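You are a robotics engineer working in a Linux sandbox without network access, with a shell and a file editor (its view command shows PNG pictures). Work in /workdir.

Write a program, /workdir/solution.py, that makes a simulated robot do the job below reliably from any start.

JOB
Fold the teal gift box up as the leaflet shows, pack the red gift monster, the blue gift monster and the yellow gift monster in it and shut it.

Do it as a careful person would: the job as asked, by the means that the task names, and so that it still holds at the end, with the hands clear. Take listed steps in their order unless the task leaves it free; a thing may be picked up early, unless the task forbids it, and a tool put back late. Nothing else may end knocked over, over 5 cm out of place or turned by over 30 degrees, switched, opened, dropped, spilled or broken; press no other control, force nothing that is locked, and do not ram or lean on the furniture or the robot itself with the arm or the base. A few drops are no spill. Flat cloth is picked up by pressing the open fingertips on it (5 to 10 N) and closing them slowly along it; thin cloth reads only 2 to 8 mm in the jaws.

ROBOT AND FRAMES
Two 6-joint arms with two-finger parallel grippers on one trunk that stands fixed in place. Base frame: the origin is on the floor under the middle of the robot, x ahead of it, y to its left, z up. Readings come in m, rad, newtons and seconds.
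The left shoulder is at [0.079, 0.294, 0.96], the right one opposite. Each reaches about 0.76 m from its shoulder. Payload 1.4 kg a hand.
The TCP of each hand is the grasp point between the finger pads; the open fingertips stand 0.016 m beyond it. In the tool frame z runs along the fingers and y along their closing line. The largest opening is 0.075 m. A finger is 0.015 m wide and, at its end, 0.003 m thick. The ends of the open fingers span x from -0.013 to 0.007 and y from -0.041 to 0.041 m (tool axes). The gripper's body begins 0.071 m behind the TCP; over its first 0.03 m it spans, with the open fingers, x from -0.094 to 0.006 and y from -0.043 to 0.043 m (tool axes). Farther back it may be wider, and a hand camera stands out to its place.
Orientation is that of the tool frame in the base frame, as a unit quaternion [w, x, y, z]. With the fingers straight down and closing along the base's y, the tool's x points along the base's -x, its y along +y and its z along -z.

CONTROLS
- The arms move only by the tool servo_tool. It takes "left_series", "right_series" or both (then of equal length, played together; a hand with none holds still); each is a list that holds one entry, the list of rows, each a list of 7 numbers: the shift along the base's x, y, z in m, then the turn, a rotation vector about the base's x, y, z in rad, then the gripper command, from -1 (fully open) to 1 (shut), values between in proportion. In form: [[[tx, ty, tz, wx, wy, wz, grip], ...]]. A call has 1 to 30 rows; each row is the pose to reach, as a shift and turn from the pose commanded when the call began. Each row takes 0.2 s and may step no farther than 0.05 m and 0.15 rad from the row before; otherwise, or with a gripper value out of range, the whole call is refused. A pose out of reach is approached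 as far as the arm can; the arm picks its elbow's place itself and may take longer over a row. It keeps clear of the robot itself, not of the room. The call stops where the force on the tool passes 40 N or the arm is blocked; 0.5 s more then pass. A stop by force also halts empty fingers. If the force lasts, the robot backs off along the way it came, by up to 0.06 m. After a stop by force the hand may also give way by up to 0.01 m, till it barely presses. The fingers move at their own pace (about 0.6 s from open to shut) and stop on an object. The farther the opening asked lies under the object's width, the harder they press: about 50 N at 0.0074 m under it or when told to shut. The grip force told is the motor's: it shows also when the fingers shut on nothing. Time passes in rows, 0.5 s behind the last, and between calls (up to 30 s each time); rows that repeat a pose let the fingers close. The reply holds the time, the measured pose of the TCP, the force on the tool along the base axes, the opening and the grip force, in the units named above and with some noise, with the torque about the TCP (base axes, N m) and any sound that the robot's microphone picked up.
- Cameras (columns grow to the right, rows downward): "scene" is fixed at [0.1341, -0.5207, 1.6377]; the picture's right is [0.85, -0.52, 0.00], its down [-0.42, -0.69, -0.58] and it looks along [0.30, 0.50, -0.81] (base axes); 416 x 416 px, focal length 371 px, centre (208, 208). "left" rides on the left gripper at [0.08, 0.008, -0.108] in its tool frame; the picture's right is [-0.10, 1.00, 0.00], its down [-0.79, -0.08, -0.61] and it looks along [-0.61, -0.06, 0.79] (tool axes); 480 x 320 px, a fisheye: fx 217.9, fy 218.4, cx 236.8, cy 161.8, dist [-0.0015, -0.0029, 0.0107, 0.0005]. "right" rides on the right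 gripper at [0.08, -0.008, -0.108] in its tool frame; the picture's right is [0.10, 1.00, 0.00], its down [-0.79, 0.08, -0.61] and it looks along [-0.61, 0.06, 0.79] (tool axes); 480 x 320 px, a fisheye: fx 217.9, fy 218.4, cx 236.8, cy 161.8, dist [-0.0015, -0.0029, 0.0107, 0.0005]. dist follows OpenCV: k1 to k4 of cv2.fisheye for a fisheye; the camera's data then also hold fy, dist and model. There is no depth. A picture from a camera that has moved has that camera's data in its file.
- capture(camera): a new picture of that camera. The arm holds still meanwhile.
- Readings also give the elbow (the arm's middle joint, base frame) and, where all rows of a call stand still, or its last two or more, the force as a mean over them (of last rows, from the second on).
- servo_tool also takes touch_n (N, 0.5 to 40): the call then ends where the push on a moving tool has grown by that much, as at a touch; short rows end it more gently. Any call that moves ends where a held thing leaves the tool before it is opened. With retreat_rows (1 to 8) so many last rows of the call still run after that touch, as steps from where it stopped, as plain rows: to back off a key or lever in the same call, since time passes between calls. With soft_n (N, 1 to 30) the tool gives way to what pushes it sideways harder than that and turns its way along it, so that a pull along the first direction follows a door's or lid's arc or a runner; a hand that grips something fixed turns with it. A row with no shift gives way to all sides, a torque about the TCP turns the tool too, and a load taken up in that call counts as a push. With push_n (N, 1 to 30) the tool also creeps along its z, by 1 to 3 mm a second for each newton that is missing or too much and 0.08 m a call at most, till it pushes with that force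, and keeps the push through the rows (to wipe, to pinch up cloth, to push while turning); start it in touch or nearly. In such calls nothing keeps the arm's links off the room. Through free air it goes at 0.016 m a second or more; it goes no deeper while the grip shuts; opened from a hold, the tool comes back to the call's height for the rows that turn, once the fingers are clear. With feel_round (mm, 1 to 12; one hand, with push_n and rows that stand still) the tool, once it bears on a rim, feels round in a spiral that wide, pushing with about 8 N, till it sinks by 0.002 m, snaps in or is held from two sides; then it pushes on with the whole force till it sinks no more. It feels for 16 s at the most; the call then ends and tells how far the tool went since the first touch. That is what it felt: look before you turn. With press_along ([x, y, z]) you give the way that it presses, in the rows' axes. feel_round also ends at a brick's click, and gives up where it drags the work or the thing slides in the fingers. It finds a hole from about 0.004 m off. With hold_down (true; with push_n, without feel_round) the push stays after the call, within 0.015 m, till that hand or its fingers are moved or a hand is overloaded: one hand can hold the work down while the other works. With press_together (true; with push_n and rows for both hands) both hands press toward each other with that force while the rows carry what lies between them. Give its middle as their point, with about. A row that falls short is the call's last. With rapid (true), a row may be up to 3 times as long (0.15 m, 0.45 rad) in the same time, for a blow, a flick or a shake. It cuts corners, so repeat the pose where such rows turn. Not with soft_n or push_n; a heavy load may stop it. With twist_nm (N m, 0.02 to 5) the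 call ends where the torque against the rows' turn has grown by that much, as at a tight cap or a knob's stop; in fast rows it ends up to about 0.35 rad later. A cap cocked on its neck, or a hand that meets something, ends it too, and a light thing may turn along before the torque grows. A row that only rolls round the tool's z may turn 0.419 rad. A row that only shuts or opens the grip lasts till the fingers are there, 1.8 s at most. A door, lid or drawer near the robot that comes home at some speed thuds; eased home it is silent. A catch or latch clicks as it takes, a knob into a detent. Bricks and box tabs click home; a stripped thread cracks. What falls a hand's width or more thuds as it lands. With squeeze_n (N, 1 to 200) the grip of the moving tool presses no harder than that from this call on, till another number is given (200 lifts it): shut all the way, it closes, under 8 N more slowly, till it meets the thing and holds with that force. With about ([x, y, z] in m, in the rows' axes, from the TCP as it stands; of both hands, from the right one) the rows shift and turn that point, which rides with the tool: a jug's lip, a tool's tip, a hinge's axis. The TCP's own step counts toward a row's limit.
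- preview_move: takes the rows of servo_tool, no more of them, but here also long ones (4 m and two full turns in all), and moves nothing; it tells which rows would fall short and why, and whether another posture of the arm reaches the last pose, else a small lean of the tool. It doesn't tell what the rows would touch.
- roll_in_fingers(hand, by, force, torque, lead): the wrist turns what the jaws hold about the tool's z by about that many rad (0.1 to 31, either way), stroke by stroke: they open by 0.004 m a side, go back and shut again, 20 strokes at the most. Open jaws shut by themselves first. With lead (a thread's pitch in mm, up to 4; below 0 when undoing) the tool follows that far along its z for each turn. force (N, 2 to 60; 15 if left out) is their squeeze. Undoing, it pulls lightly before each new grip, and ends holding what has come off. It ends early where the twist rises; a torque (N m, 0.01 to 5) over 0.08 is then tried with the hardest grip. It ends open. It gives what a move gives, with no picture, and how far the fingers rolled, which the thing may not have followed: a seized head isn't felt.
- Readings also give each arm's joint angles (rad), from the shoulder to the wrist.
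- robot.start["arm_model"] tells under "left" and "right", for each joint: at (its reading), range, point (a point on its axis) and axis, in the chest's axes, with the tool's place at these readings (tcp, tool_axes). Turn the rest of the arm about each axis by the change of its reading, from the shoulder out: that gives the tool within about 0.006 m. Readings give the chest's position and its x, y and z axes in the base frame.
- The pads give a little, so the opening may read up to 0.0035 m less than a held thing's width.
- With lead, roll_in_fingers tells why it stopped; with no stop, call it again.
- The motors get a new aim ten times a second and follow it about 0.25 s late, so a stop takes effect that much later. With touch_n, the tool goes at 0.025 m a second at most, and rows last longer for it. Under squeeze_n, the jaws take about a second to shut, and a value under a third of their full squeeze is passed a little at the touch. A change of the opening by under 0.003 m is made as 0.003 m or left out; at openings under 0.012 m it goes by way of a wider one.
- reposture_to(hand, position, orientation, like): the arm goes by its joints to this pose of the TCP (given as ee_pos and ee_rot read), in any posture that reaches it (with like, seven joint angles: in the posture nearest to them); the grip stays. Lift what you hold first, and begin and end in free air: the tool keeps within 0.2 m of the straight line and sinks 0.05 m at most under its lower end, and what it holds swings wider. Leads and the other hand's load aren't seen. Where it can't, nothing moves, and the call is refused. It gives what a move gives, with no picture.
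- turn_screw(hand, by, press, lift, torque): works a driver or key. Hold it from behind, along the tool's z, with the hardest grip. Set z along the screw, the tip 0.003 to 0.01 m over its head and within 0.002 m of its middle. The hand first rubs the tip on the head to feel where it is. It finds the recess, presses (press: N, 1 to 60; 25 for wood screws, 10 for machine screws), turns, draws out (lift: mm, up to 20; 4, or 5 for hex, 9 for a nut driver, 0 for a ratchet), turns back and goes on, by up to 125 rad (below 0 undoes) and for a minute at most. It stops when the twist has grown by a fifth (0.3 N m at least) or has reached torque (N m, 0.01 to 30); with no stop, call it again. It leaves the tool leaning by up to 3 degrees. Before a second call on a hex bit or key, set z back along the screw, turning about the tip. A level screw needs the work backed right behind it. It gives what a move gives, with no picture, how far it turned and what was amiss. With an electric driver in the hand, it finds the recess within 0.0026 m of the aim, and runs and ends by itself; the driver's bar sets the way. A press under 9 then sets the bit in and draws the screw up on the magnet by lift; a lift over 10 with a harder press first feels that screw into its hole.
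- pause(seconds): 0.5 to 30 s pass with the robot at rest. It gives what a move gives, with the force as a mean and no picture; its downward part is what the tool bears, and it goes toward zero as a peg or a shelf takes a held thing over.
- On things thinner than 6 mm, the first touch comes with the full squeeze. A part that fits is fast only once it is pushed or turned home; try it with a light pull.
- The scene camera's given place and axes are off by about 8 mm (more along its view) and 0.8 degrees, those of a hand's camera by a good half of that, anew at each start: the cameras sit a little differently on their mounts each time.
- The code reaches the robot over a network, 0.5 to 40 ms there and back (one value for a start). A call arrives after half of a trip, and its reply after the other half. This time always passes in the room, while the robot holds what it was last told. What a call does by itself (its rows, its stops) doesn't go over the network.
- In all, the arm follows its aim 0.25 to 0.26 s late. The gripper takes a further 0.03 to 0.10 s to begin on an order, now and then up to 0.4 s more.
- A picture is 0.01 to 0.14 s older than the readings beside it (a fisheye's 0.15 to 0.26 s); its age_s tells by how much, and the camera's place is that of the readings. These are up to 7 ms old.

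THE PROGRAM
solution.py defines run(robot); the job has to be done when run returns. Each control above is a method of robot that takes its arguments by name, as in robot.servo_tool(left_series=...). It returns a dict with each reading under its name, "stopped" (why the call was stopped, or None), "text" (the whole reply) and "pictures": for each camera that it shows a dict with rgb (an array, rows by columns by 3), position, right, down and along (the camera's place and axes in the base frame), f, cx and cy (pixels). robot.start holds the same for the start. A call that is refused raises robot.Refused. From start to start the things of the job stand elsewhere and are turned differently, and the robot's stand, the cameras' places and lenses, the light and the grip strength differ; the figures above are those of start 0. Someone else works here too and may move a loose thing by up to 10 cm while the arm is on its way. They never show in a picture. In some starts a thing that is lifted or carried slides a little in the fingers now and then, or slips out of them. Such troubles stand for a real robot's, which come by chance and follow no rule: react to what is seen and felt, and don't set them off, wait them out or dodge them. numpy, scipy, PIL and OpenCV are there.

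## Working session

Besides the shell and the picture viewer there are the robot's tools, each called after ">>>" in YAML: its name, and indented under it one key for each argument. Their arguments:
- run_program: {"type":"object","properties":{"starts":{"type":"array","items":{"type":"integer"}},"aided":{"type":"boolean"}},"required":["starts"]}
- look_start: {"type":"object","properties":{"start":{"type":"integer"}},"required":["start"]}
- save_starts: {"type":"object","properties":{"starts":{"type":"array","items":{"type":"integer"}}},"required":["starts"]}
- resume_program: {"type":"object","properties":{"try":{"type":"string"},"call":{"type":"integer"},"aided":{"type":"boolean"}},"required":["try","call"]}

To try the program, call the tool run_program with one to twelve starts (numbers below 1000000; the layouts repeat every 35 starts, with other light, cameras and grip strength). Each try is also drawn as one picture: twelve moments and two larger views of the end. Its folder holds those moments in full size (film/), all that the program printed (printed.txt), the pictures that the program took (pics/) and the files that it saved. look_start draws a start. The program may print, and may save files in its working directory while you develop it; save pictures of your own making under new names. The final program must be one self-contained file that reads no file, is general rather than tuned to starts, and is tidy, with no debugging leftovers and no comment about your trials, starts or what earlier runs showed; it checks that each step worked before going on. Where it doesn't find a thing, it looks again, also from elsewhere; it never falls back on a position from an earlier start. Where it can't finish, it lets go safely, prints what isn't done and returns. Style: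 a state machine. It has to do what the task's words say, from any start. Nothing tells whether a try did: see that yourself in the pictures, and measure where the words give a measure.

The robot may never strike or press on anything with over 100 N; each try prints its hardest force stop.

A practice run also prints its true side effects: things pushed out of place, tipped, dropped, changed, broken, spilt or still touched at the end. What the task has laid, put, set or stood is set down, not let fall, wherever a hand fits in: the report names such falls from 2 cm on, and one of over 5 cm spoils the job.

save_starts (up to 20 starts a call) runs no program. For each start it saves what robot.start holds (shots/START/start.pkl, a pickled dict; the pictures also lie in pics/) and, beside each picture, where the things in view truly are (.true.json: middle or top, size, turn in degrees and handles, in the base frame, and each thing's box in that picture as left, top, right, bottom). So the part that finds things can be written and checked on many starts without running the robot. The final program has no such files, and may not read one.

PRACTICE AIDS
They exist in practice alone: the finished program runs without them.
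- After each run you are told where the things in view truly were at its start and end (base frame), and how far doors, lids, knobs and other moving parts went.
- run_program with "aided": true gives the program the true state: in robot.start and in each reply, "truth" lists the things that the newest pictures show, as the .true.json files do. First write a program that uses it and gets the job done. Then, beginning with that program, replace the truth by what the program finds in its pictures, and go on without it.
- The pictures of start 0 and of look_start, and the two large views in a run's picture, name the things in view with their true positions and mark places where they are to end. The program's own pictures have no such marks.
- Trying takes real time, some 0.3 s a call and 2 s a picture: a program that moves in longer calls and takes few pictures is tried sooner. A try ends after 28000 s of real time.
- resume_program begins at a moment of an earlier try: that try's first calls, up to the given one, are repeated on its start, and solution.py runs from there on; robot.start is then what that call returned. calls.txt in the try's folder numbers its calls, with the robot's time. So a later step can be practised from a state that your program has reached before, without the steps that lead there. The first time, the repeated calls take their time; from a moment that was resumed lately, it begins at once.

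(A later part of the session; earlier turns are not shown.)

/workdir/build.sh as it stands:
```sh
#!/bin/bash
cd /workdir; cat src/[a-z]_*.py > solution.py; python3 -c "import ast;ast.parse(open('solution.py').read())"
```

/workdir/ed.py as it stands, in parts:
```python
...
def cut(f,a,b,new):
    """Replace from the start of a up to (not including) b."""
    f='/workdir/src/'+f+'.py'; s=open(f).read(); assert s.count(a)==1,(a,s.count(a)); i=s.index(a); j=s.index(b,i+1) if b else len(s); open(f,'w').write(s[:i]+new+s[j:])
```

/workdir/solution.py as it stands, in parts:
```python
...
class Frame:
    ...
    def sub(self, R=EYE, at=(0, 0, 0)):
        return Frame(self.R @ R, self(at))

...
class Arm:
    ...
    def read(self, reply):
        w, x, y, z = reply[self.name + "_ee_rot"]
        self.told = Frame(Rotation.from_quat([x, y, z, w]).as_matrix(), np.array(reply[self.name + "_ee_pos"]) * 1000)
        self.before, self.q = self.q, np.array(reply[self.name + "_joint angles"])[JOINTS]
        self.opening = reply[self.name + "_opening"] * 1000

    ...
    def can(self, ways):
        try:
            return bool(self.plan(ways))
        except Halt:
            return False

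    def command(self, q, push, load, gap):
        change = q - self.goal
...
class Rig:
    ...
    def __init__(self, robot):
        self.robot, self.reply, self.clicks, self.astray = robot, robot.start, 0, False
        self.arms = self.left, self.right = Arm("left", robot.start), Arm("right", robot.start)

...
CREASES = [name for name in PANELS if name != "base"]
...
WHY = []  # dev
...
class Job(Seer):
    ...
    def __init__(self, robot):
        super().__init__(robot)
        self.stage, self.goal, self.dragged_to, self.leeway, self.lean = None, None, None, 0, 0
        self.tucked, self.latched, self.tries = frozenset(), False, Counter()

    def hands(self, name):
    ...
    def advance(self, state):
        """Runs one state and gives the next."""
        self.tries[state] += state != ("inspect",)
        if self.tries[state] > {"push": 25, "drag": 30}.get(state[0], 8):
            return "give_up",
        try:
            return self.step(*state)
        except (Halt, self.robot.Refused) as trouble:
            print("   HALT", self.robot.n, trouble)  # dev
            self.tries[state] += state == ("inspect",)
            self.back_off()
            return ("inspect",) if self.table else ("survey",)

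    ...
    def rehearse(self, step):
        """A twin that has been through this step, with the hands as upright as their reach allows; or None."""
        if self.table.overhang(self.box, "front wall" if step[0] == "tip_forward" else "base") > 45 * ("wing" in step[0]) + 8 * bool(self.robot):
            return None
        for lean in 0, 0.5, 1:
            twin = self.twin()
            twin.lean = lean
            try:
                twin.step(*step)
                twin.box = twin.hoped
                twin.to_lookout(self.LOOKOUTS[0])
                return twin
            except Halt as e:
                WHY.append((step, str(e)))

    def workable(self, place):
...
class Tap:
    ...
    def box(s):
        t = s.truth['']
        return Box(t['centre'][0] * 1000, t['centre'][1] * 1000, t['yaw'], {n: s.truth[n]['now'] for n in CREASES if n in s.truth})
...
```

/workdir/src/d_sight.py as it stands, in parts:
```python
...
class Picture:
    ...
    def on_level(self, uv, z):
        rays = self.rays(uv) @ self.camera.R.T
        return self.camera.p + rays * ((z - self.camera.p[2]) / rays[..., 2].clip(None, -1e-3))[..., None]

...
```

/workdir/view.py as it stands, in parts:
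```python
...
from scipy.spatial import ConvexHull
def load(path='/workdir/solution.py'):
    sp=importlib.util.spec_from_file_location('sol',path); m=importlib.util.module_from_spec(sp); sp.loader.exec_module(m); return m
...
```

```bash
cd /workdir && grep -n "self\.rep(\|self\.note\|# dev\|\.chi\|print(\|WHY" src/[a-f]_*.py; sed -n 1,30p src/a_geom.py; cat src/e_eyes.py | sed -n 85,226p
```

```text
src/e_eyes.py:74:                picture.chi = off @ firm @ off
src/e_eyes.py:152:        self.note("sight", box, pictures)
src/e_eyes.py:185:        self.note("look", box, pictures)
src/e_eyes.py:200:        self.note_monsters()
src/e_eyes.py:219:        self.note("ready", box, pictures)
src/f_table.py:105:        self.best = min(found)  # dev
import re
from collections import Counter
from contextlib import suppress
from copy import copy
from itertools import accumulate, product

import cv2
import numpy as np
from scipy.ndimage import map_coordinates
from scipy.optimize import least_squares
from scipy.spatial import cKDTree
from scipy.spatial.transform import Rotation
from scipy.stats import theilslopes

# Lengths are in millimetres, angles in degrees and forces in newtons unless said otherwise.
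TABLE = 740.0
EYE = np.eye(3)


class Halt(Exception):
    """A step cannot be carried on."""


def sin(a):
    return np.sin(np.radians(a))


def cos(a):
    return np.cos(np.radians(a))

                moved[2] = wrap(moved[2])
                ties[k] = 9 / (0.01 + scale @ moved ** 2) if turn > 1 else 1e-3
                H, pull = H + ties[k] * (J.T * scale) @ J, pull + ties[k] * (J.T * scale) @ moved
            x -= np.linalg.solve(H, pull)
            for eye, error in zip(eyes, x[:n].reshape(-1, 12)):
                eye.error = error.copy()
        for sighting, place in zip(sightings, x[n:].reshape(-1, 3)):
            sighting[0] = Box(*place)
            for picture in sighting[1]:
                picture.eye.place(picture)
    for eye in eyes:
        if eye.arm:
            eye.arm.offset = eye.error[:6]


def best_fit(guesses, pictures, slack, shake, scales):
    """The best of the boxes fitted from these guesses; `right` and `wrong` are the areas that speak for and against it."""
    fits = []
    for guess in guesses:
        box, cameras, _ = fit_box(guess, pictures, slack, shake, scales)
        rim = box.rim()
        box.right, box.wrong = sum(picture.misfit(rim, camera) for picture, camera in zip(pictures, cameras))
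        fits.append(box)
    return max(fits, key=lambda box: box.right - 2 * box.wrong)


def scan_creases(box, pictures, names):
    """The box with these creases set, one after the other, to the angles that the pictures bear out best."""
    for name in sorted(names, key=CREASES.index):
        now = box.angles[name]
        box = max((box.bent({name: angle}) for angle in [now, *range(-50 if "ear" in name else 0, 111, 10)]),
                  key=lambda other: sum(picture.agreement(other.rim()) for picture in pictures) - 0.4 * abs(other.angles[name] - now))
    return box


class Seer(Rig):
    """The robot with its cameras, and what it knows of the box."""

    LOOKOUTS = ((26, 6, 0), (-30, 10, 0)), ((15, 30, 40), (-45, 25, -30)), ((45, 15, -30), (-20, 25, 40))

    def __init__(self, robot):
        super().__init__(robot)
        self.eyes = [Eye("left", self.left), Eye("right", self.right), Eye("scene")]
        self.table, self.sightings, self.loose = None, [], set()
        self.monsters, self.packed, self.doubted = {}, set(), np.inf
        self.box = self.hoped = Box(430, 150, 0)

    def capture(self, *arms, scene=False):
        """Pictures from these hands; as they lag behind the readings, the arms first come to rest."""
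        self.take(self.robot.pause(seconds=1))
        return [eye.picture(self.robot.capture(camera=eye.name), self.arms) for eye in self.eyes if eye.arm in arms or scene and not eye.arm]

    def gaze(self, arm, target, tilt, pitch, roll=0, far=200, gap=OPEN):
        """A way-point from which this hand's camera looks at the target, more aslant if it must."""
        for more in 0, 10, -10, 20, -20, 30, 40, 50:
            R = aim(tilt, pitch + more, roll * (1 - abs(more) / 60), -90)
            way = Way(WORLD, target - R @ (-20, 0, far - 16), R, gap, slack=20, step=46, margin=25)
            if arm.can([way]):
                return way
        raise Halt(f"the {arm.name} hand cannot look at {np.round(target)}")

    def sight_blank(self, pictures):
        """Finds the flat blank, with cameras that may not be calibrated yet."""
        how = pictures, slack_of(100, 30), (8, 3), WIDE
        box = best_fit([self.box], *how)
        if box.wrong > 0.015 * box.right or box.right < 4e4:
            box = best_fit([box] + search_box(Box(430, 150, 0), pictures, 228, 180), *how)
        self.note("sight", box, pictures)
        if box.wrong < 0.04 * box.right and box.right > 4e4:
            self.box = self.hoped = Box(*box.place)
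            self.sightings.append([self.box, pictures])

    def expect(self, angles=None, place=None):
        """Notes what the coming step is meant to change."""
        self.hoped = self.box.bent(angles or {}).moved(self.box.place if place is None else place)
        self.loose = set(angles or ())

    def believe(self, box):
        self.box, self.hoped = box, box.bent({name: self.hoped.angles[name] for name in self.loose})

    def to_lookout(self, views):
        """Aims both hands' cameras at the box, and more at the panels that were worked on."""
        rim = self.hoped.rim()
        middle = (rim.min(0) + rim.max(0)) / 4 + self.hoped.frame.p / 2
        if 0 < len(self.loose) < 4:
            middle += 0.7 * (rim[np.isin(RIM_PANEL, [list(PANELS).index(name) for name in self.loose])].mean(0) - middle) * (1, 0, 0)
        middle[1:] = min(middle[1], 290), max(TABLE + 20, rim[:, 2].max() - 70)
        self.move({arm: self.gaze(arm, middle - (0, 50 * arm.side, 0), *view) for arm, view in zip(self.arms, views)})

    def locate(self, pictures):
        """Finds the box's place and folds in these pictures; tells whether that worked."""
        how = slack_of(10, 4, 2.5, self.loose), (0.8, 0.2), MIDDLE
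        box = best_fit([self.hoped, self.box], pictures, *how)
        if box.wrong > 150:
            box = best_fit([box, scan_creases(box, pictures, self.loose)], pictures, *how)
        if box.wrong > 0.015 * box.right + 400 or box.right < 2e4:
            more = pictures + self.capture(scene=True)
            guesses = [box] + [scan_creases(guess, more, self.loose) for guess in search_box(self.hoped, more, 156, 90)]
            box = best_fit(guesses, more, *how)
            box = best_fit([box, scan_creases(box, more, CREASES)], more, *how)
        self.note("look", box, pictures)
        if box.wrong > 0.03 * box.right + 400 or box.right < 2e4:
            return False
        self.loose = set()
        self.believe(box)
        return True

    def spot_monsters(self, pictures):
        """Notes where the monsters show, each from the nearest camera."""
        for colour in () if self.box.covered() else COLOURS:
            seen = [(norm(at - picture.camera.p), *at) for picture in pictures for at in [picture.monster(colour, self.table)] if at is not None]
            if seen:
                self.monsters[colour] = np.array(min(seen)[1:])
                x, y, _ = self.box.frame.local(self.monsters[colour])
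                self.packed = self.packed - {colour} | ({colour} if abs(x) < 57 and -23 < y < 70 else set())
        self.note_monsters()

    def look(self):
        """Finds the box anew, from other lookouts if need be."""
        for views in self.LOOKOUTS:
            self.resync()
            self.to_lookout(views)
            pictures = self.capture(*self.arms)
            if self.locate(pictures):
                return self.spot_monsters(pictures)
        raise Halt("the box cannot be made out")

    def ready(self, paths):
        """Goes to where the work begins, and makes sure that the box is still as it was; gives its frame."""
        self.move(paths)
        if not self.robot:
            return self.box.frame
        pictures = self.capture(*paths)
        box = best_fit([self.box], pictures, slack_of(2, 0.7, 1.5), (0.8, 0.2), NARROW)
        self.note("ready", box, pictures)
        doubted, self.doubted = self.doubted, np.inf
        if box.wrong < 0.04 * box.right + 400:
            self.believe(box)
        elif norm((self.box.place - doubted) * (1, 1, 3)) > 10:    # unless a look from the lookouts has just borne this place out
            self.doubted = self.box.place
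            raise Halt("the box is not as it was")
        return self.box.frame
```

```bash
cd /workdir && sed -n 66,78p src/e_eyes.py; sed -n 98,108p src/f_table.py; cat > build_final.py <<'E'
"""Builds the final solution.py from src/, without the development hooks."""
import ast, glob, re, sys
src = ''.join(open(f).read() for f in sorted(glob.glob('/workdir/src/[a-y]_*.py')))
lines = src.split('\n'); drop = set()
for node in ast.walk(ast.parse(src)):
    if isinstance(node, ast.Expr) and isinstance(node.value, ast.Call) and ast.unparse(node.value.func) in ('self.rep', 'self.note', 'self.note_monsters'):
        drop |= set(range(node.lineno - 1, node.end_lineno))
    if isinstance(node, ast.FunctionDef) and node.name in ('rep', 'note', 'note_monsters'):
        drop |= set(range(node.lineno - 1, node.end_lineno + 1))
drop |= {i for i, l in enumerate(lines) if l.endswith('# dev')}
out = '\n'.join(l for i, l in enumerate(lines) if i not in drop)
for a, b in (("            except Halt as e:\n                WHY.append((step, str(e)))\n", "            except Halt:\n                continue\n        return None\n"),
             (" as trouble:\n            self.tries", ":\n            self.tries")):
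    assert out.count(a) == 1, a
    out = out.replace(a, b)
out = re.sub(r'\n{4,}', '\n\n\n', out).strip('\n') + '\n'
tree = ast.parse(out)
open(sys.argv[1] if len(sys.argv) > 1 else '/workdir/solution.py', 'w').write(out)

# unused names
loads = {n.id for n in ast.walk(tree) if isinstance(n, ast.Name) and isinstance(n.ctx, ast.Load)}
attrs = {n.attr for n in ast.walk(tree) if isinstance(n, ast.Attribute) and isinstance(n.ctx, ast.Load)}
strings = ' '.join(n.value for n in ast.walk(tree) if isinstance(n, ast.Constant) and isinstance(n.value, str))
for node in tree.body:
    names = [a.asname or a.name for a in node.names] if isinstance(node, (ast.Import, ast.ImportFrom)) else [node.name] if hasattr(node, 'name') else [n.id for n in ast.walk(node) if isinstance(n, ast.Name) and isinstance(n.ctx, ast.Store)]
    for n in names:
        if n not in loads and n != 'run': print('unused global', n)
    if isinstance(node, ast.ClassDef):
        for f in node.body:
            if isinstance(f, ast.FunctionDef) and f.name not in attrs and not f.name.startswith('__') and f.name not in strings: print('unused method', node.name, f.name)
for n in ast.walk(tree):
    if isinstance(n, ast.Attribute) and isinstance(n.ctx, ast.Store) and n.attr not in attrs: print('unused attribute', n.attr, n.lineno)
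    if isinstance(n, ast.FunctionDef):
        used = {m.id for m in ast.walk(n) if isinstance(m, ast.Name) and isinstance(m.ctx, ast.Load)}
        for m in ast.walk(n):
            if isinstance(m, ast.Name) and isinstance(m.ctx, ast.Store) and m.id not in used and m.id != '_': print('unused variable', n.name, m.id, m.lineno)
        for a in n.args.args:
            if a.arg not in used and a.arg != 'self': print('unused argument', n.name, a.arg)
print(len(out.split('\n')), 'lines, longest', max(map(len, out.split('\n'))))
E
sed -i 's/picture.chi = off @ firm @ off$/picture.chi = off @ firm @ off  # dev/' src/e_eyes.py; python3 build_final.py tmp/final.py
```

```text
        for turn in range(15):
            H, pull = np.diag(prior + 1e-6), prior * x
            for k, picture, camera, firm in seen:
                own, at = 12 * eyes.index(picture.eye), n + 3 * k
                J, B = np.zeros((6, len(x))), on_table(*x[at:at + 3])
                J[:, own:own + 12], C = picture.eye.place(picture), B @ camera
                J[:3, at:at + 2], J[:, at + 2] = -C.R[:2].T, -np.radians(np.r_[np.cross(EYE[2], C.p - B.p) @ C.R, C.R[2]])
                off = C.twist_to(picture.camera)
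                picture.chi = off @ firm @ off
                weighted = J.T @ firm / (1 + off @ firm @ off / 25 * (turn > 1))
                H, pull = H + weighted @ J, pull + weighted @ off
            for k, (firm, off) in enumerate(tips):
                own = slice(12 * k + 6, 12 * k + 12)
            score[::PUSHED.shape[1]] = 1e9
            best = score.argsort()[:5000]
            best = best[np.sort(np.unique(off[best] // 25, axis=0, return_index=True)[1])[:150]]
            node, push, steps = np.unravel_index(best, able.shape)
            firsts = np.c_[push, steps] if firsts is None else firsts[node]
            places, costs = ahead[node, push, steps], cost[node, push, steps]
            found += zip(score[best], *firsts.T)
        self.best = min(found)  # dev
        return list(dict.fromkeys((push, steps) for score, push, steps in sorted(found) if score < 1e8))

    def route(self, box, goal):
unused global least_squares
unused global _
unused method Picture on_level
unused attribute doubt 723
unused argument ways arm
unused argument ways arm
unused argument ways arm
1912 lines, longest 177
```

```bash
cd /workdir && grep -n "least_squares\|on_level\|\.doubt\b" src/*.py tmp/*.py | head -20; sed -n 30,109p src/a_geom.py; cat src/b_arm.py
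```

```text
src/a_geom.py:10:from scipy.optimize import least_squares
src/d_sight.py:78:    def on_level(self, uv, z):
src/d_sight.py:192:    box.doubt = dict(zip(["x", "y", "yaw"] + CREASES, np.sqrt(np.diag(np.linalg.inv(H)))))
tmp/final.py:10:from scipy.optimize import least_squares
tmp/final.py:609:    def on_level(self, uv, z):
tmp/final.py:723:    box.doubt = dict(zip(["x", "y", "yaw"] + CREASES, np.sqrt(np.diag(np.linalg.inv(H)))))
tmp/fit0.py:5:from scipy.optimize import least_squares
tmp/fit0.py:50:        o=least_squares(res,np.zeros(6),loss='cauchy',f_scale=rng/4,x_scale=[1,1,1,.2,.2,.2])
tmp/fric.py:25:    from scipy.optimize import least_squares
tmp/fric.py:34:    o=least_squares(res,[80,80,80,10,10,10,0.05,1]); print(o.x,o.fun.reshape(-1,6).std(0),np.std(W,0))
tmp/sol_old.py:10:from scipy.optimize import least_squares
tmp/sol_old.py:609:    def on_level(self, uv, z):
tmp/sol_old.py:723:    box.doubt = dict(zip(["x", "y", "yaw"] + CREASES, np.sqrt(np.diag(np.linalg.inv(H)))))


def wrap(a):
    return (a + 180) % 360 - 180


def norm(v):
    return np.linalg.norm(v, axis=-1)


def unit(v):
    return v / (norm(v)[..., None] + 1e-12)


def dot(a, b):
    return (a * b).sum(-1)


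def expr(w):
    """Rotation matrix of a rotation vector in radians."""
    return cv2.Rodrigues(np.asarray(w, float))[0]


def logr(R):
    return Rotation.from_matrix(R).as_rotvec()


def rot(x=0.0, y=0.0, z=0.0):
    return expr(np.radians([x, y, z]))


def aim(tilt=0.0, pitch=0.0, roll=0.0, yaw=0.0):
    """Tool orientation in the box's axes. At zero the fingers point down and close along x, with the
    camera to the front; tilt swings them toward +x, pitch toward +y, roll turns the camera toward +x."""
    return rot(z=yaw) @ rot(y=-tilt) @ rot(x=pitch) @ rot(z=90 + roll) @ np.diag([-1.0, 1.0, -1.0])


class Frame:
    """A rigid frame."""

    def __init__(self, R=EYE, p=(0, 0, 0)):
        self.R, self.p = np.array(R, float), np.array(p, float)

    def __call__(self, points):
        return self.p + np.asarray(points, float) @ self.R.T

    def local(self, points):
        return (np.asarray(points, float) - self.p) @ self.R

    def sub(self, R=EYE, at=(0, 0, 0)):
        return Frame(self.R @ R, self(at))

    def turned(self, R, about):
        return self.sub(R, about - R @ about)

    def __matmul__(self, other):
        return self.sub(other.R, other.p)

    def inverse(self):
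        return Frame(self.R.T, -self.p @ self.R)

    def nudged(self, twist):
        """Shifted and turned (radians) along its own axes."""
        return self.sub(expr(twist[3:]), twist[:3])

    def twist_to(self, other):
        return np.r_[self.local(other.p), logr(self.R.T @ other.R)]


WORLD = Frame()


def on_table(x, y, yaw):
    return Frame(rot(z=yaw), (x, y, TABLE))


def placed(places, local):
    """Places on the table (x, y, yaw), from those given relative to other places."""
    (x, y, yaw), (u, v, turn) = np.moveaxis(places, -1, 0), np.moveaxis(local, -1, 0)
    return np.stack([x + cos(yaw) * u - sin(yaw) * v, y + sin(yaw) * u + cos(yaw) * v, yaw + turn], -1)


# ---------------------------------------------------------------- arms

JOINTS = [0, 1, 3, 4, 5, 6]
STIFFNESS = np.array([80, 80, 80, 10, 10, 10]) * 1e3    # N mm per radian
OPEN = 75.0
ELBOW_BENT = 0.4    # radians; a straighter elbow gains no reach
JOINT_ROOM = np.array([0.04, 0.04, 0.24, 0.04, 0.04, 0.04])    # radians that planned poses keep from the joints' ends
MAX_LEAD = 100.0    # a command much farther from the tool than this counts as blocked
PALM = np.array([*product((7, -44, -94), (-45, 45), (-71, -90))])
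WRIST = np.array([*product((-75, -13), (-31, 31), (-130, -190)), *product([96], (-18, 18), (-102, -128))])
FINGER = np.array([(0, 2, 16), (7, 11, -20), (-42, 11, -20), (7, 17, -41), (-68, 11, -41), (7, 22, -62), (-44, 16, -62), (-94, 10, -62), (7, 0, -62)])


def hand_parts(gap):
    """Points on the parts of a hand, in its own frame."""
    return [WRIST, PALM] + [(FINGER + (0, gap / 2, 0)) * (1, s, 1) for s in (-1, 1)]


def meets_trunk(tool, margin=0):
    """Whether the hand would meet the robot's trunk or a shoulder."""
    x, y, z = tool([(80, 0, -115), (0, 0, 0), (-20, 35, -90), (-20, -35, -90), (-80, 27, -65), (-80, -27, -65), (-44, 0, -170)]).T
    return np.any((x < 196 + margin) & (z < 878 + margin) | (norm(np.c_[x, abs(y), z] - (80, 303, 960)) < 95))


class Chain:
    """Kinematics of one arm; joint angles are in radians."""

    def __init__(self, model, chest):
        self.points = (np.array(model["point"])[JOINTS] + chest) * 1000
        axes = np.array(model["axis"])[JOINTS]
        self.axes = axes / norm(axes)[:, None]
        self.zero = np.array(model["at"])[JOINTS]
        self.low, self.high = np.array(model["range"])[JOINTS].T
        self.low[2] = ELBOW_BENT
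        self.tool = Frame(expr(logr(np.array(model["tool_axes"]).T)), (np.array(model["tcp"]) + chest) * 1000)

    def links(self, q):
        """The tool's frame, and each joint's place and axis."""
        R, t, points, axes = EYE, np.zeros(3), np.empty((6, 3)), np.empty((6, 3))
        for i in range(6):
            points[i], axes[i] = R @ self.points[i] + t, R @ self.axes[i]
            R = R @ expr(self.axes[i] * (q[i] - self.zero[i]))
            t = points[i] - R @ self.points[i]
        return Frame(R @ self.tool.R, R @ self.tool.p + t), points, axes

    def pose(self, q):
        return self.links(q)[0]

    def jacobian(self, q, point=(0, 0, 0)):
        tool, points, axes = self.links(q)
        return np.cross(axes, tool(point) - points).T

    def solve(self, goal, q, point=(0, 0, 0)):
        """Joint angles that bring this point of the tool to its goal, the tool leaning where it must.
        With them come the distance and the angle (degrees) that are left."""
        low, high, target = self.low + JOINT_ROOM, self.high - 0.04, goal(point)
        for i in range(80):
            tool, points, axes = self.links(q)
            weight = 200 if i < 20 else 25
            e = np.r_[target - tool(point), weight * logr(goal.R @ tool.R.T)]
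            J = np.vstack([np.cross(axes, tool(point) - points).T, weight * axes.T])
            pull = J.T @ e
            J = J * ~((q <= low) & (pull < 0) | (q >= high) & (pull > 0))
            dq = np.linalg.solve(J.T @ J + (1 + 0.05 * e @ e + 30 * norm(e[:3])) * np.eye(6), J.T @ e)
            if e @ e < 1e-4 or i > 20 and np.abs(dq).max() < 1e-4:
                break
            q = np.clip(q + dq * min(1, 0.4 / np.abs(dq).max()), low, high)
        return q, norm(e[:3]), np.degrees(norm(e[3:]) / weight)


class Way:
    """A way-point: a point of the hand goes to `at` in `frame`, with the tool turned as R and pushing with `push`.
    `finger` picks that point: the middle of the tips (0), the tip on the tool's +y (1) or -y (-1) side.
    An `escape` may begin too near other things."""

    def __init__(self, frame, at, R, gap=None, finger=0, push=(0, 0, 0), point=(0, 0, 16), step=40, turn=8, rows=1, stay=0, slack=10, margin=0, escape=False):
        self.at, self.R, self.push = frame(at), frame.R @ R, frame.R @ np.array(push, float)
        self.gap, self.finger, self.point, self.margin, self.escape = gap, finger, np.array(point, float), margin, escape
        self.step, self.turn, self.rows, self.stay, self.slack = step, np.radians(turn), rows, stay, slack

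    def offset(self, gap):
        return self.point + (0, self.finger * gap / 2, 0)

    def tool(self):
        return Frame(self.R, self.at - self.R @ self.offset(self.gap or 0))


class Arm:
    """One arm: its calibration, and commands that allow for its soft, rubbing joints."""

    def __init__(self, name, start):
        self.name, self.side = name, -1 if name == "left" else 1
        self.chain = Chain(start["arm_model"][name], start["chest position"])
        self.shoulder = self.chain.points[0, :2]
        self.offset, self.reach = np.zeros(6), np.array([0, 0, -4.0])
        self.q, self.table, self.most_lead = self.chain.zero, None, MAX_LEAD
        self.read(start)
        self.gap, self.sent, self.sent_q = self.opening, self.told, self.q
        self.relax()

    def read(self, reply):
        w, x, y, z = reply[self.name + "_ee_rot"]
        self.told = Frame(Rotation.from_quat([x, y, z, w]).as_matrix(), np.array(reply[self.name + "_ee_pos"]) * 1000)
        self.before, self.q = self.q, np.array(reply[self.name + "_joint angles"])[JOINTS]
        self.opening = reply[self.name + "_opening"] * 1000

    def relax(self):
        """Give up the goal and any push; the next move begins where the tool is."""
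        self.goal, self.push = self.q.copy(), np.zeros(3)
        self.sense, self.trim, self.load = np.zeros(6), np.zeros(6), np.zeros(6)

    def pose(self, q=None):
        """Where the tool truly is at these joint readings."""
        return self.chain.pose((self.q if q is None else q) + self.offset).sub(at=self.reach)

    def solve(self, frame, q, point=(0, 0, 16)):
        q, miss, lean = self.chain.solve(frame.sub(at=-self.reach), q + self.offset, point + self.reach)
        return q - self.offset, miss, lean

    def friction(self, q):
        """How far each joint trails its command, in radians."""
        tool, points, _ = self.chain.links(q)
        centres = np.array([points[2], points[3], points[4], points[5] + 50 * tool.R[:, 2]])
        weight = (norm((centres - points[0])[:, :2]) - 20) @ [7.4, 7.4, 8.8, 6.9]
        return np.array([0.004, 3e-6 * weight, 0.019, 0.019, 0.015, 0.014])

    def plan(self, ways):
        """Rows of (joint angles, push, push's joint lead, gap) through the way-points."""
        q, push, gap, rows = self.goal, self.push, self.gap, []
        tool = self.pose(q)
        for way in ways:
            start, turn = tool(way.offset(gap)), logr(way.R @ tool.R.T)
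            last_gap = gap if way.gap is None else way.gap
            n = int(max(way.rows, np.ceil(norm(way.at - start) / way.step), np.ceil(norm(turn) / way.turn)))
            for k in np.arange(1, n + 1) / n:
                R, g, f = expr(turn * k) @ tool.R, gap + (last_gap - gap) * k, push + (way.push - push) * k
                target = Frame(R, start + (way.at - start) * k - R @ way.offset(g))
                q, miss, lean = self.solve(target, q, way.offset(g))
                if miss > 2 or lean > (way.slack if k == 1 else 30):
                    raise Halt(f"the {self.name} hand cannot reach {target.p.round()}")
                load = self.chain.jacobian(q, way.offset(g) + self.reach).T @ f / STIFFNESS
                load *= min(1, self.most_lead * np.interp(q[2], (0.66, 0.84), (0.72, 1)) / max(norm(self.chain.jacobian(q) @ load), 1))
                share = next((share for share in (1, 0.8, 0.6) if way.escape or not meets_trunk(self.chain.pose(q + share * load))), None)
                if share is None:
                    raise Halt(f"the {self.name} hand would meet the trunk at {target.p.round()}")
                hand, margin = self.pose(q)(np.vstack(hand_parts(g))), way.margin if k == 1 else min(0, way.margin)
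                if self.table and not way.escape and self.table.in_the_way(hand, self.chain.links(q)[1], margin):
                    raise Halt(f"the {self.name} arm would come too near something at {target.p.round()}")
                load = share * load
                rows.append((q, f, load, g))
            rows += rows[-1:] * way.stay
            tool, push, gap = self.pose(q), way.push, last_gap
        return rows

    def can(self, ways):
        try:
            return bool(self.plan(ways))
        except Halt:
            return False

    def command(self, q, push, load, gap):
        change = q - self.goal
        self.sense = np.clip(self.sense + change / 0.003, -1, 1)
        self.trim = self.trim * np.exp(-np.abs(change) / 0.15)
        self.goal, self.push, self.load, self.gap = q, push, load, gap
        return self.lead(q)

    def lead(self, q):
        return np.clip(q + self.sense * self.friction(q) + self.trim + self.load, self.chain.low + 0.025, self.chain.high - 0.025)

    def force(self, lag):
        """The push of the fingertips that this lag of the joints amounts to."""
        weights = 1 / self.friction(self.q).clip(0.008)
        J = (self.chain.jacobian(self.q, (0, 0, 16)) / STIFFNESS * weights).T
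        return np.linalg.lstsq(J, lag * weights, rcond=None)[0]

    def observe(self, limit):
        """Take what the joints trail by, beyond their friction, into the next commands."""
        lag, rub, moved = self.sent_q - self.q - self.load, self.friction(self.q), self.q - self.before
        self.trim = np.where(np.abs(moved) > 0.002, lag - np.sign(moved) * rub, np.clip(self.trim, lag - rub, lag + rub))
        self.trim *= min(1, limit / max(norm(self.force(self.trim)), 0.01))

    def follow(self, q, push, load, gap):
        self.goal, self.push, self.load, self.gap = q, push, load, gap
        self.sense = np.clip((q - self.q) / 0.003, -1, 1)
        return self.lead(q)

    def error(self):
        return self.pose(self.goal).p - self.pose().p


class Rig:
    """Both arms, moved together."""

    def __init__(self, robot):
        self.robot, self.reply, self.clicks, self.astray = robot, robot.start, 0, False
        self.arms = self.left, self.right = Arm("left", robot.start), Arm("right", robot.start)

    def twin(self):
        """A copy that only plans its moves."""
        twin = copy(self)
        twin.robot, twin.arms = None, (copy(self.left), copy(self.right))
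        twin.left, twin.right = twin.arms
        return twin

    def plans(self, paths):
        """The arms' rows, of one length."""
        plans = {arm: arm.plan(ways if isinstance(ways, list) else [ways]) or [(arm.goal, arm.push, arm.load, arm.gap)]
                 for arm, ways in paths.items()}
        return [{arm: plan[min(i, len(plan) - 1)] for arm, plan in plans.items()} for i in range(max(map(len, plans.values()), default=0))]

    def move(self, paths, hold=0, laden=False, **options):
        """Go through the way-points at one go."""
        steps = self.plans(paths)
        self.play([{arm: (arm.command(*row), row[3]) for arm, row in step.items()} for step in steps + steps[-1:] * hold], laden, **options)

    def track(self, paths, limit=5):
        """Go row by row, and make up for whatever holds the hands back, up to `limit` newtons."""
        for step in self.plans(paths):
            for arm in step:
                arm.observe(limit)
            self.play([{arm: (arm.follow(*row), row[3]) for arm, row in step.items()}])

    def settle(self, *arms, within=1.5, tries=2, limit=2):
        """Takes out what the hands are off by in free air."""
        for _ in range(tries):
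            off = {arm: [] for arm in arms if norm(arm.error()) > within}
            if off:
                self.track(off, limit)

    def play(self, steps, laden=False, **options):
        """Send rows of joint angles and gaps. It is no matter if a row falls slightly short, nor, unless `laden`,
        if something leaves the jaws."""
        if steps and not self.robot:
            for arm in steps[-1]:
                arm.q, arm.opening = arm.goal, max(arm.gap, 2)
        held = {arm: (arm.sent_q, arm.gap) for arm in self.arms}
        while steps and self.robot:
            steps = self.in_short_rows(steps)
            stop = self.send(steps[:30], options)
            if not stop:
                steps = steps[30:]
                continue
            short = re.search(r"short by (\S+) m and (\S+) rad", stop)
            slight = short and float(short[1]) < 0.016 and float(short[2]) < 0.1
            if not slight and (laden or "left the tool" not in stop):
                raise Halt(f"the move was cut short ({stop})")
            row = int(re.search(r"row (\d+)", stop)[1])
            steps = [held | step for step in (steps[row:] or steps[row - 2:row - 1] if slight else steps[max(1, row - 1):])]

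    @staticmethod
    def in_short_rows(steps):
        rows, last = [], {arm: (arm.sent_q, arm.sent) for arm in steps[0]}
        for step in steps:
            for n in range(1, 60):
                parts = {arm: np.linspace(last[arm][0], q, n + 1)[1:] for arm, (q, _) in step.items()}
                poses = {arm: [last[arm][1]] + [arm.chain.pose(q) for q in part] for arm, part in parts.items()}
                if all(norm(a.p - b.p) < 48 and norm(logr(a.R @ b.R.T)) < 0.146 for p in poses.values() for a, b in zip(p, p[1:])):
                    break
            rows += [{arm: (parts[arm][i], step[arm][1]) for arm in step} for i in range(n)]
            last = {arm: (parts[arm][-1], poses[arm][-1]) for arm in step}
        return rows

    def send(self, rows, options):
        """One call of the robot; tells why it was stopped or fell short, if it did."""
        def entry(arm, q, gap):
            pose = arm.chain.pose(q)
            return [*((pose.p - arm.sent.p) / 1000).tolist(), *logr(pose.R @ arm.sent.R.T).tolist(), float(np.clip(1 - 2 * gap / OPEN, -1, 1))]
        self.take(self.robot.servo_tool(**{arm.name + "_series": [[entry(arm, *row[arm]) for row in rows]] for arm in rows[0]}, **options))
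        for arm, (q, _) in rows[-1].items():
            arm.sent_q, arm.sent = q, arm.chain.pose(q)
        short = {arm: f"{key}: {how}" for arm in self.arms for key, how in self.reply.items() if key.startswith(arm.name + " hand")}
        for arm in self.arms if self.reply["stopped"] else short:
            if f"({arm.name} hand): the arm was blocked" in str(self.reply["stopped"]):
                arm.most_lead = max(70, arm.most_lead - 15)
            arm.sent_q, arm.sent, self.astray = arm.q.copy(), arm.told, True
        return self.reply["stopped"] or ", ".join(short.values())

    def take(self, reply):
        self.reply = reply
        self.clicks += str(reply.get("heard", "")).count("click")
        for arm in self.arms:
            arm.read(reply)

    def resync(self):
        """After a cut-short move the pose that the robot is holding is only roughly known. This sets it anew, in free air."""
        with suppress(self.robot.Refused):
            for arm in self.arms if self.astray else ():
                q, pose = arm.q, arm.chain.pose(arm.q)
                x, y, z, w = Rotation.from_matrix(pose.R).as_quat().tolist()
                self.take(self.robot.reposture_to(hand=arm.name, position=(pose.p / 1000).tolist(), orientation=[w, x, y, z], like=np.insert(q, 2, 0).tolist()))
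                arm.sent_q, arm.sent = q, pose
                arm.relax()
            self.astray = False
```

```bash
cd /workdir && sed -n 74,84p src/d_sight.py && sed -n 186,196p src/d_sight.py && grep -n "^_\| _,\|, _ " src/c_box.py src/f_table.py src/d_sight.py | head
```

```text
    def project(self, points):
        return self.pixels(self.camera.local(points))

    def on_level(self, uv, z):
        rays = self.rays(uv) @ self.camera.R.T
        return self.camera.p + rays * ((z - self.camera.p[2]) / rays[..., 2].clip(None, -1e-3))[..., None]

    def find_outline(self, tealness):
        """The rays along the border between card and table, with their outward normals."""
        solid = cv2.morphologyEx(self.teal, cv2.MORPH_CLOSE, disc(2))
            J[:, own] = -np.c_[slope, np.cross(camera.local(rim[i]), slope)]
            weighted = J.T * weight / (1.5 + scale) ** 2
            H, pull = H + weighted @ J, pull + weighted @ beyond
            firmness.append(weighted[own] @ J[:, own])
        x -= np.linalg.solve(H, pull)
        box = Box(*(first + x[:n])[:3], dict(zip(CREASES, (first + x[:n])[3:])))
    box.doubt = dict(zip(["x", "y", "yaw"] + CREASES, np.sqrt(np.diag(np.linalg.inv(H)))))
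    return box, [picture.camera.nudged(twist) for picture, twist in zip(pictures, x[n:].reshape(-1, 6))], firmness


def search_box(box, pictures, reach, turn):
src/c_box.py:111:        parent, pivot, out, _ = PANELS[name]
src/c_box.py:125:        creases = [(self.panel(parent), pivot, out) for parent, pivot, out, _ in map(PANELS.get, CREASES)]
src/f_table.py:87:            x, y, _ = np.moveaxis(tips, -1, 0)
src/d_sight.py:16:    _, blobs = cv2.connectedComponents(mask)
src/d_sight.py:53:        r, _, b = np.moveaxis(self.rgb, -1, 0)
src/d_sight.py:208:    for _, *place in sorted(found, reverse=True):
```

```bash
cd /workdir && cp -r src old/src_098 && cat > tmp/e1.py <<'E'
import sys; sys.path.insert(0,'/workdir')
from ed import *
sub('a_geom','from scipy.optimize import least_squares\n','')
cut('d_sight','    def on_level(self, uv, z):','    def find_outline','')
sub('d_sight','''    box.doubt = dict(zip(["x", "y", "yaw"] + CREASES, np.sqrt(np.diag(np.linalg.inv(H)))))\n''','')
E
cat ed.py; python3 tmp/e1.py; sh build.sh; python3 build_final.py tmp/final.py; sed -n 72,82p src/d_sight.py; grep -n "\b_\b" tmp/final.py | grep -E "^[0-9]+:[^ ]"; tail -12 solution.py | head -3; grep -n "^TRIES" solution.py
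```

```text
def sub(f,a,b,n=1):
    f='/workdir/src/'+f+'.py'; s=open(f).read(); assert s.count(a)>=1,(f,a); assert n!=1 or s.count(a)==1,(f,a,s.count(a)); open(f,'w').write(s.replace(a,b))
def cut(f,a,b,new):
    """Replace from the start of a up to (not including) b."""
    f='/workdir/src/'+f+'.py'; s=open(f).read(); assert s.count(a)==1,(a,s.count(a)); i=s.index(a); j=s.index(b,i+1) if b else len(s); open(f,'w').write(s[:i]+new+s[j:])
unused global _
unused argument ways arm
unused argument ways arm
unused argument ways arm
1906 lines, longest 177
            angle = off / np.polyval(self.lens, angle ** 2)
        return np.concatenate([across * (np.sin(angle) / off)[..., None], np.cos(angle)[..., None]], -1)

    def project(self, points):
        return self.pixels(self.camera.local(points))

    def find_outline(self, tealness):
        """The rays along the border between card and table, with their outward normals."""
        solid = cv2.morphologyEx(self.teal, cv2.MORPH_CLOSE, disc(2))
        uv = np.argwhere(solid > cv2.erode(solid, disc(1)))[::2, ::-1].astype(float)
        smooth = cv2.GaussianBlur(tealness, (0, 0), 1.2)
463:RIM_PANEL = np.concatenate([np.full(len(points), i) for i, (points, _) in enumerate(RIMS)])


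TRIES, KEEP, STOP, NEXT = 3, False, (), None
2086:TRIES, KEEP, STOP, NEXT = 3, False, (), None
```

>>> run_program:
  starts: [82,83,84,85,86,87,88,89,90,91,92,93]
  aided: true

```text
start 82: the program ran to its end; ended at 688 s after 439 calls; force stops 0; side effects: none; picture: runs/099_start82/film.png
truly, at the start (base frame, m): teal gift box middle [0.449, 0.199, 0.741], turned -65.0 degrees; gift monster middle [0.576, -0.101, 0.76], turned 97.0 degrees; teal gift box inside top [0.45, 0.199, 0.743], turned -65.0 degrees; gift monster middle [0.495, -0.111, 0.759], turned 97.0 degrees; gift monster middle [0.416, -0.121, 0.76], turned 97.0 degrees; teal gift box inner wall middle [0.31, 0.133, 0.741], turned to -0.0 degrees (shut 90.0, open 0.0); teal gift box wall top middle [0.334, 0.145, 0.741], turned to -0.0 degrees (shut 90.0, open 0.0); teal gift box left front ear middle [0.31, 0.259, 0.741], turned to -0.0 degrees (shut 90.0, open 0.0); teal gift box front wall middle [0.36, 0.156, 0.741], turned to -0.0 degrees (shut 90.0, open 0.0); teal gift box left side middle [0.4, 0.301, 0.741], turned to 0.0 degrees (shut 90.0, open 0.0); teal gift box right front ear middle [0.407, 0.053, 0.741], turned to -0.0 degrees (shut 90.0, open 0.0); teal gift box right side middle [0.497, 0.096, 0.741], turned to 0.0 degrees (shut 90.0, open 0.0); teal gift box left back ear middle [0.489, 0.343, 0.741], turned to 0.0 degrees (shut 90.0, open 0.0); teal gift box back wall middle [0.538, 0.241, 0.741], turned to -0.0 degrees (shut 90.0, open 0.0); teal gift box right back ear middle [0.586, 0.138, 0.741], turned to 0.0 degrees (shut 90.0, open 0.0); teal gift box left lid wing middle [0.582, 0.375, 0.741], turned to 0.0 degrees (shut 90.0, open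 0.0)
truly, at the end (base frame, m): teal gift box wall top middle [0.42, -0.025, 0.791], turned to 83.4 degrees (shut 90.0, open 0.0); teal gift box front wall middle [0.42, -0.028, 0.766], turned to 89.5 degrees (shut 90.0, open 0.0); teal gift box back wall middle [0.423, 0.121, 0.766], turned to 87.6 degrees (shut 90.0, open 0.0); teal gift box inner wall middle [0.42, -0.021, 0.767], turned to 95.7 degrees (shut 90.0, open 0.0); teal gift box lid middle [0.422, 0.053, 0.787], turned to 95.1 degrees (shut 90.0, open 0.0); teal gift box left side middle [0.333, 0.048, 0.766], turned to 91.4 degrees (shut 90.0, open 0.0); teal gift box left lid wing middle [0.339, 0.053, 0.769], turned to 95.2 degrees (shut 90.0, open 0.0); gift tray middle [0.496, -0.111, 0.745], turned 97.0 degrees; teal gift box right side middle [0.51, 0.044, 0.766], turned to 91.5 degrees (shut 90.0, open 0.0)
truly, parts that move: teal gift box inner wall turns from 90 (shut) to 0 (open) degrees: -0 at the start, -0 to 110.1 on the way, 95.7 at the end; teal gift box wall top turns from 90 (shut) to 0 (open) degrees: -0 at the start, -0 to 98.5 on the way, 83.4 at the end; teal gift box left front ear turns from 90 (shut) to 0 (open) degrees: -0 at the start, -78.6 to 172 on the way, 89.6 at the end; teal gift box front wall turns from 90 (shut) to 0 (open) degrees: -0 at the start, -0 to 90.7 on the way, 89.5 at the end; teal gift box left side turns from 90 (shut) to 0 (open) degrees: 0 at the start, -2.8 to 160.9 on the way, 91.4 at the end; teal gift box right front ear turns from 90 (shut) to 0 (open) degrees: -0 at the start, -77.4 to 172 on the way, 89.6 at the end; teal gift box right side turns from 90 (shut) to 0 (open) degrees: 0 at the start, -0.1 to 160.6 on the way, 91.5 at the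 end; teal gift box left back ear turns from 90 (shut) to 0 (open) degrees: 0 at the start, -78.5 to 172.1 on the way, 89.5 at the end

start 83: the program ran to its end; ended at 641 s after 421 calls; force stops 0; side effects: none; picture: runs/099_start83/film.png
truly, at the start (base frame, m): teal gift box middle [0.441, 0.059, 0.741], turned -70.0 degrees; gift monster middle [0.573, -0.158, 0.76], turned -166.0 degrees; teal gift box inside top [0.442, 0.059, 0.743], turned -70.0 degrees; gift monster middle [0.593, -0.237, 0.759], turned -166.0 degrees; gift monster middle [0.613, -0.314, 0.76], turned -166.0 degrees; teal gift box left front ear middle [0.308, 0.131, 0.741], turned to -0.0 degrees (shut 90.0, open 0.0); teal gift box inner wall middle [0.296, 0.005, 0.741], turned to -0.0 degrees (shut 90.0, open 0.0); teal gift box wall top middle [0.322, 0.015, 0.741], turned to -0.0 degrees (shut 90.0, open 0.0); teal gift box front wall middle [0.348, 0.025, 0.741], turned to -0.0 degrees (shut 90.0, open 0.0); teal gift box right front ear middle [0.386, -0.082, 0.741], turned to -0.0 degrees (shut 90.0, open 0.0); teal gift box left side middle [0.401, 0.165, 0.741], turned to 0.0 degrees (shut 90.0, open 0.0); teal gift box right side middle [0.48, -0.048, 0.741], turned to 0.0 degrees (shut 90.0, open 0.0); gift tray middle [0.593, -0.236, 0.745], turned -166.0 degrees; teal gift box left back ear middle [0.494, 0.199, 0.741], turned to 0.0 degrees (shut 90.0, open 0.0); teal gift box back wall middle [0.533, 0.093, 0.741], turned to -0.0 degrees (shut 90.0, open 0.0); teal gift box right back ear middle [0.572, -0.014, 0.741], turned to 0.0 degrees (shut 90.0, open 0.0)
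truly, at the end (base frame, m): teal gift box wall top middle [0.42, -0.026, 0.791], turned to 87.6 degrees (shut 90.0, open 0.0); teal gift box front wall middle [0.42, -0.029, 0.766], turned to 89.4 degrees (shut 90.0, open 0.0); teal gift box inner wall middle [0.42, -0.022, 0.767], turned to 91.6 degrees (shut 90.0, open 0.0); teal gift box back wall middle [0.427, 0.12, 0.766], turned to 87.6 degrees (shut 90.0, open 0.0); teal gift box lid middle [0.424, 0.052, 0.787], turned to 95.1 degrees (shut 90.0, open 0.0); teal gift box left side middle [0.334, 0.05, 0.766], turned to 89.7 degrees (shut 90.0, open 0.0); teal gift box left lid wing middle [0.341, 0.054, 0.768], turned to 93.9 degrees (shut 90.0, open 0.0); teal gift box right side middle [0.512, 0.041, 0.766], turned to 91.5 degrees (shut 90.0, open 0.0); gift tray middle [0.593, -0.236, 0.745], turned -166.0 degrees
truly, parts that move: teal gift box left front ear turns from 90 (shut) to 0 (open) degrees: -0 at the start, -78.7 to 172 on the way, 89.6 at the end; teal gift box inner wall turns from 90 (shut) to 0 (open) degrees: -0 at the start, -0 to 109.6 on the way, 91.6 at the end; teal gift box wall top turns from 90 (shut) to 0 (open) degrees: -0 at the start, -0 to 97.9 on the way, 87.6 at the end; teal gift box front wall turns from 90 (shut) to 0 (open) degrees: -0 at the start, -0 to 90.6 on the way, 89.4 at the end; teal gift box right front ear turns from 90 (shut) to 0 (open) degrees: -0 at the start, -76 to 172 on the way, 89.6 at the end; teal gift box left side turns from 90 (shut) to 0 (open) degrees: 0 at the start, -2.9 to 161 on the way, 89.7 at the end; teal gift box right side turns from 90 (shut) to 0 (open) degrees: 0 at the start, -0.1 to 160.2 on the way, 91.5 at the end; teal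 gift box left back ear turns from 90 (shut) to 0 (open) degrees: 0 at the start, -78.6 to 172.1 on the way, 89.4 at the end

start 84: the program ran to its end; ended at 678 s after 432 calls; force stops 0; side effects: none; picture: runs/099_start84/film.png
truly, at the start (base frame, m): teal gift box middle [0.435, 0.276, 0.741], turned -85.0 degrees; gift monster middle [0.485, -0.117, 0.76], turned 103.0 degrees; teal gift box inside top [0.437, 0.276, 0.743], turned -85.0 degrees; gift monster middle [0.406, -0.136, 0.759], turned 104.0 degrees; gift monster middle [0.329, -0.155, 0.76], turned 104.0 degrees; gift tray middle [0.407, -0.136, 0.745], turned 103.0 degrees; teal gift box front wall middle [0.337, 0.268, 0.741], turned to -0.0 degrees (shut 90.0, open 0.0); teal gift box wall top middle [0.309, 0.266, 0.741], turned to -0.0 degrees (shut 90.0, open 0.0); teal gift box right front ear middle [0.345, 0.155, 0.741], turned to -0.0 degrees (shut 90.0, open 0.0); teal gift box inner wall middle [0.282, 0.264, 0.741], turned to -0.0 degrees (shut 90.0, open 0.0); teal gift box right side middle [0.444, 0.163, 0.741], turned to 0.0 degrees (shut 90.0, open 0.0); teal gift box left front ear middle [0.327, 0.381, 0.741], turned to -0.0 degrees (shut 90.0, open 0.0); teal gift box left side middle [0.426, 0.389, 0.741], turned to 0.0 degrees (shut 90.0, open 0.0); teal gift box back wall middle [0.534, 0.284, 0.741], turned to -0.0 degrees (shut 90.0, open 0.0); teal gift box right back ear middle [0.542, 0.171, 0.741], turned to 0.0 degrees (shut 90.0, open 0.0); teal gift box left back ear middle [0.524, 0.397, 0.741], turned to 0.0 degrees (shut 90.0, open 0.0)
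truly, at the end (base frame, m): teal gift box wall top middle [0.405, -0.018, 0.791], turned to 84.9 degrees (shut 90.0, open 0.0); teal gift box front wall middle [0.405, -0.022, 0.766], turned to 89.4 degrees (shut 90.0, open 0.0); teal gift box inner wall middle [0.405, -0.015, 0.767], turned to 94.2 degrees (shut 90.0, open 0.0); teal gift box left back ear middle [0.36, 0.13, 0.766], turned to 89.7 degrees (shut 90.0, open 0.0); teal gift box back wall middle [0.422, 0.127, 0.766], turned to 87.6 degrees (shut 90.0, open 0.0); gift tray middle [0.407, -0.136, 0.745], turned 103.0 degrees; teal gift box lid middle [0.414, 0.059, 0.787], turned to 95.1 degrees (shut 90.0, open 0.0); teal gift box left lid wing middle [0.331, 0.066, 0.769], turned to 95.0 degrees (shut 90.0, open 0.0); teal gift box left side middle [0.325, 0.062, 0.766], turned to 89.7 degrees (shut 90.0, open 0.0); teal gift box right side middle [0.501, 0.042, 0.766], turned to 91.4 degrees (shut 90.0, open 0.0); orange jumper middle [0.663, -0.387, 0.769], its own corners (two of the hem, then the upper outer ends) [[0.769, -0.394, 0.744], [0.565, -0.458, 0.743], [0.609, -0.398, 0.743], [0.66, -0.336, 0.743]], the middle of its top edge [0.694, -0.442, 0.741], 17% lying open
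truly, parts that move: teal gift box front wall turns from 90 (shut) to 0 (open) degrees: -0 at the start, -0 to 90.7 on the way, 89.4 at the end; teal gift box wall top turns from 90 (shut) to 0 (open) degrees: -0 at the start, -0 to 98.6 on the way, 84.9 at the end; teal gift box right front ear turns from 90 (shut) to 0 (open) degrees: -0 at the start, -75.8 to 172 on the way, 89.6 at the end; teal gift box inner wall turns from 90 (shut) to 0 (open) degrees: -0 at the start, -0 to 112.3 on the way, 94.2 at the end; teal gift box right side turns from 90 (shut) to 0 (open) degrees: 0 at the start, -0.1 to 160.1 on the way, 91.4 at the end; teal gift box left front ear turns from 90 (shut) to 0 (open) degrees: -0 at the start, -78.9 to 172 on the way, 89.6 at the end; teal gift box left side turns from 90 (shut) to 0 (open) degrees: 0 at the start, -2.8 to 161.1 on the way, 89.7 at the end; teal gift box back wall turns from 90 (shut) to 0 (open) degrees: -0 at the start, -1.8 to 90.5 on the way, 87.6 at the end

start 85: the program ran to its end; ended at 719 s after 456 calls; force stops 0; side effects: none; picture: runs/099_start85/film.png
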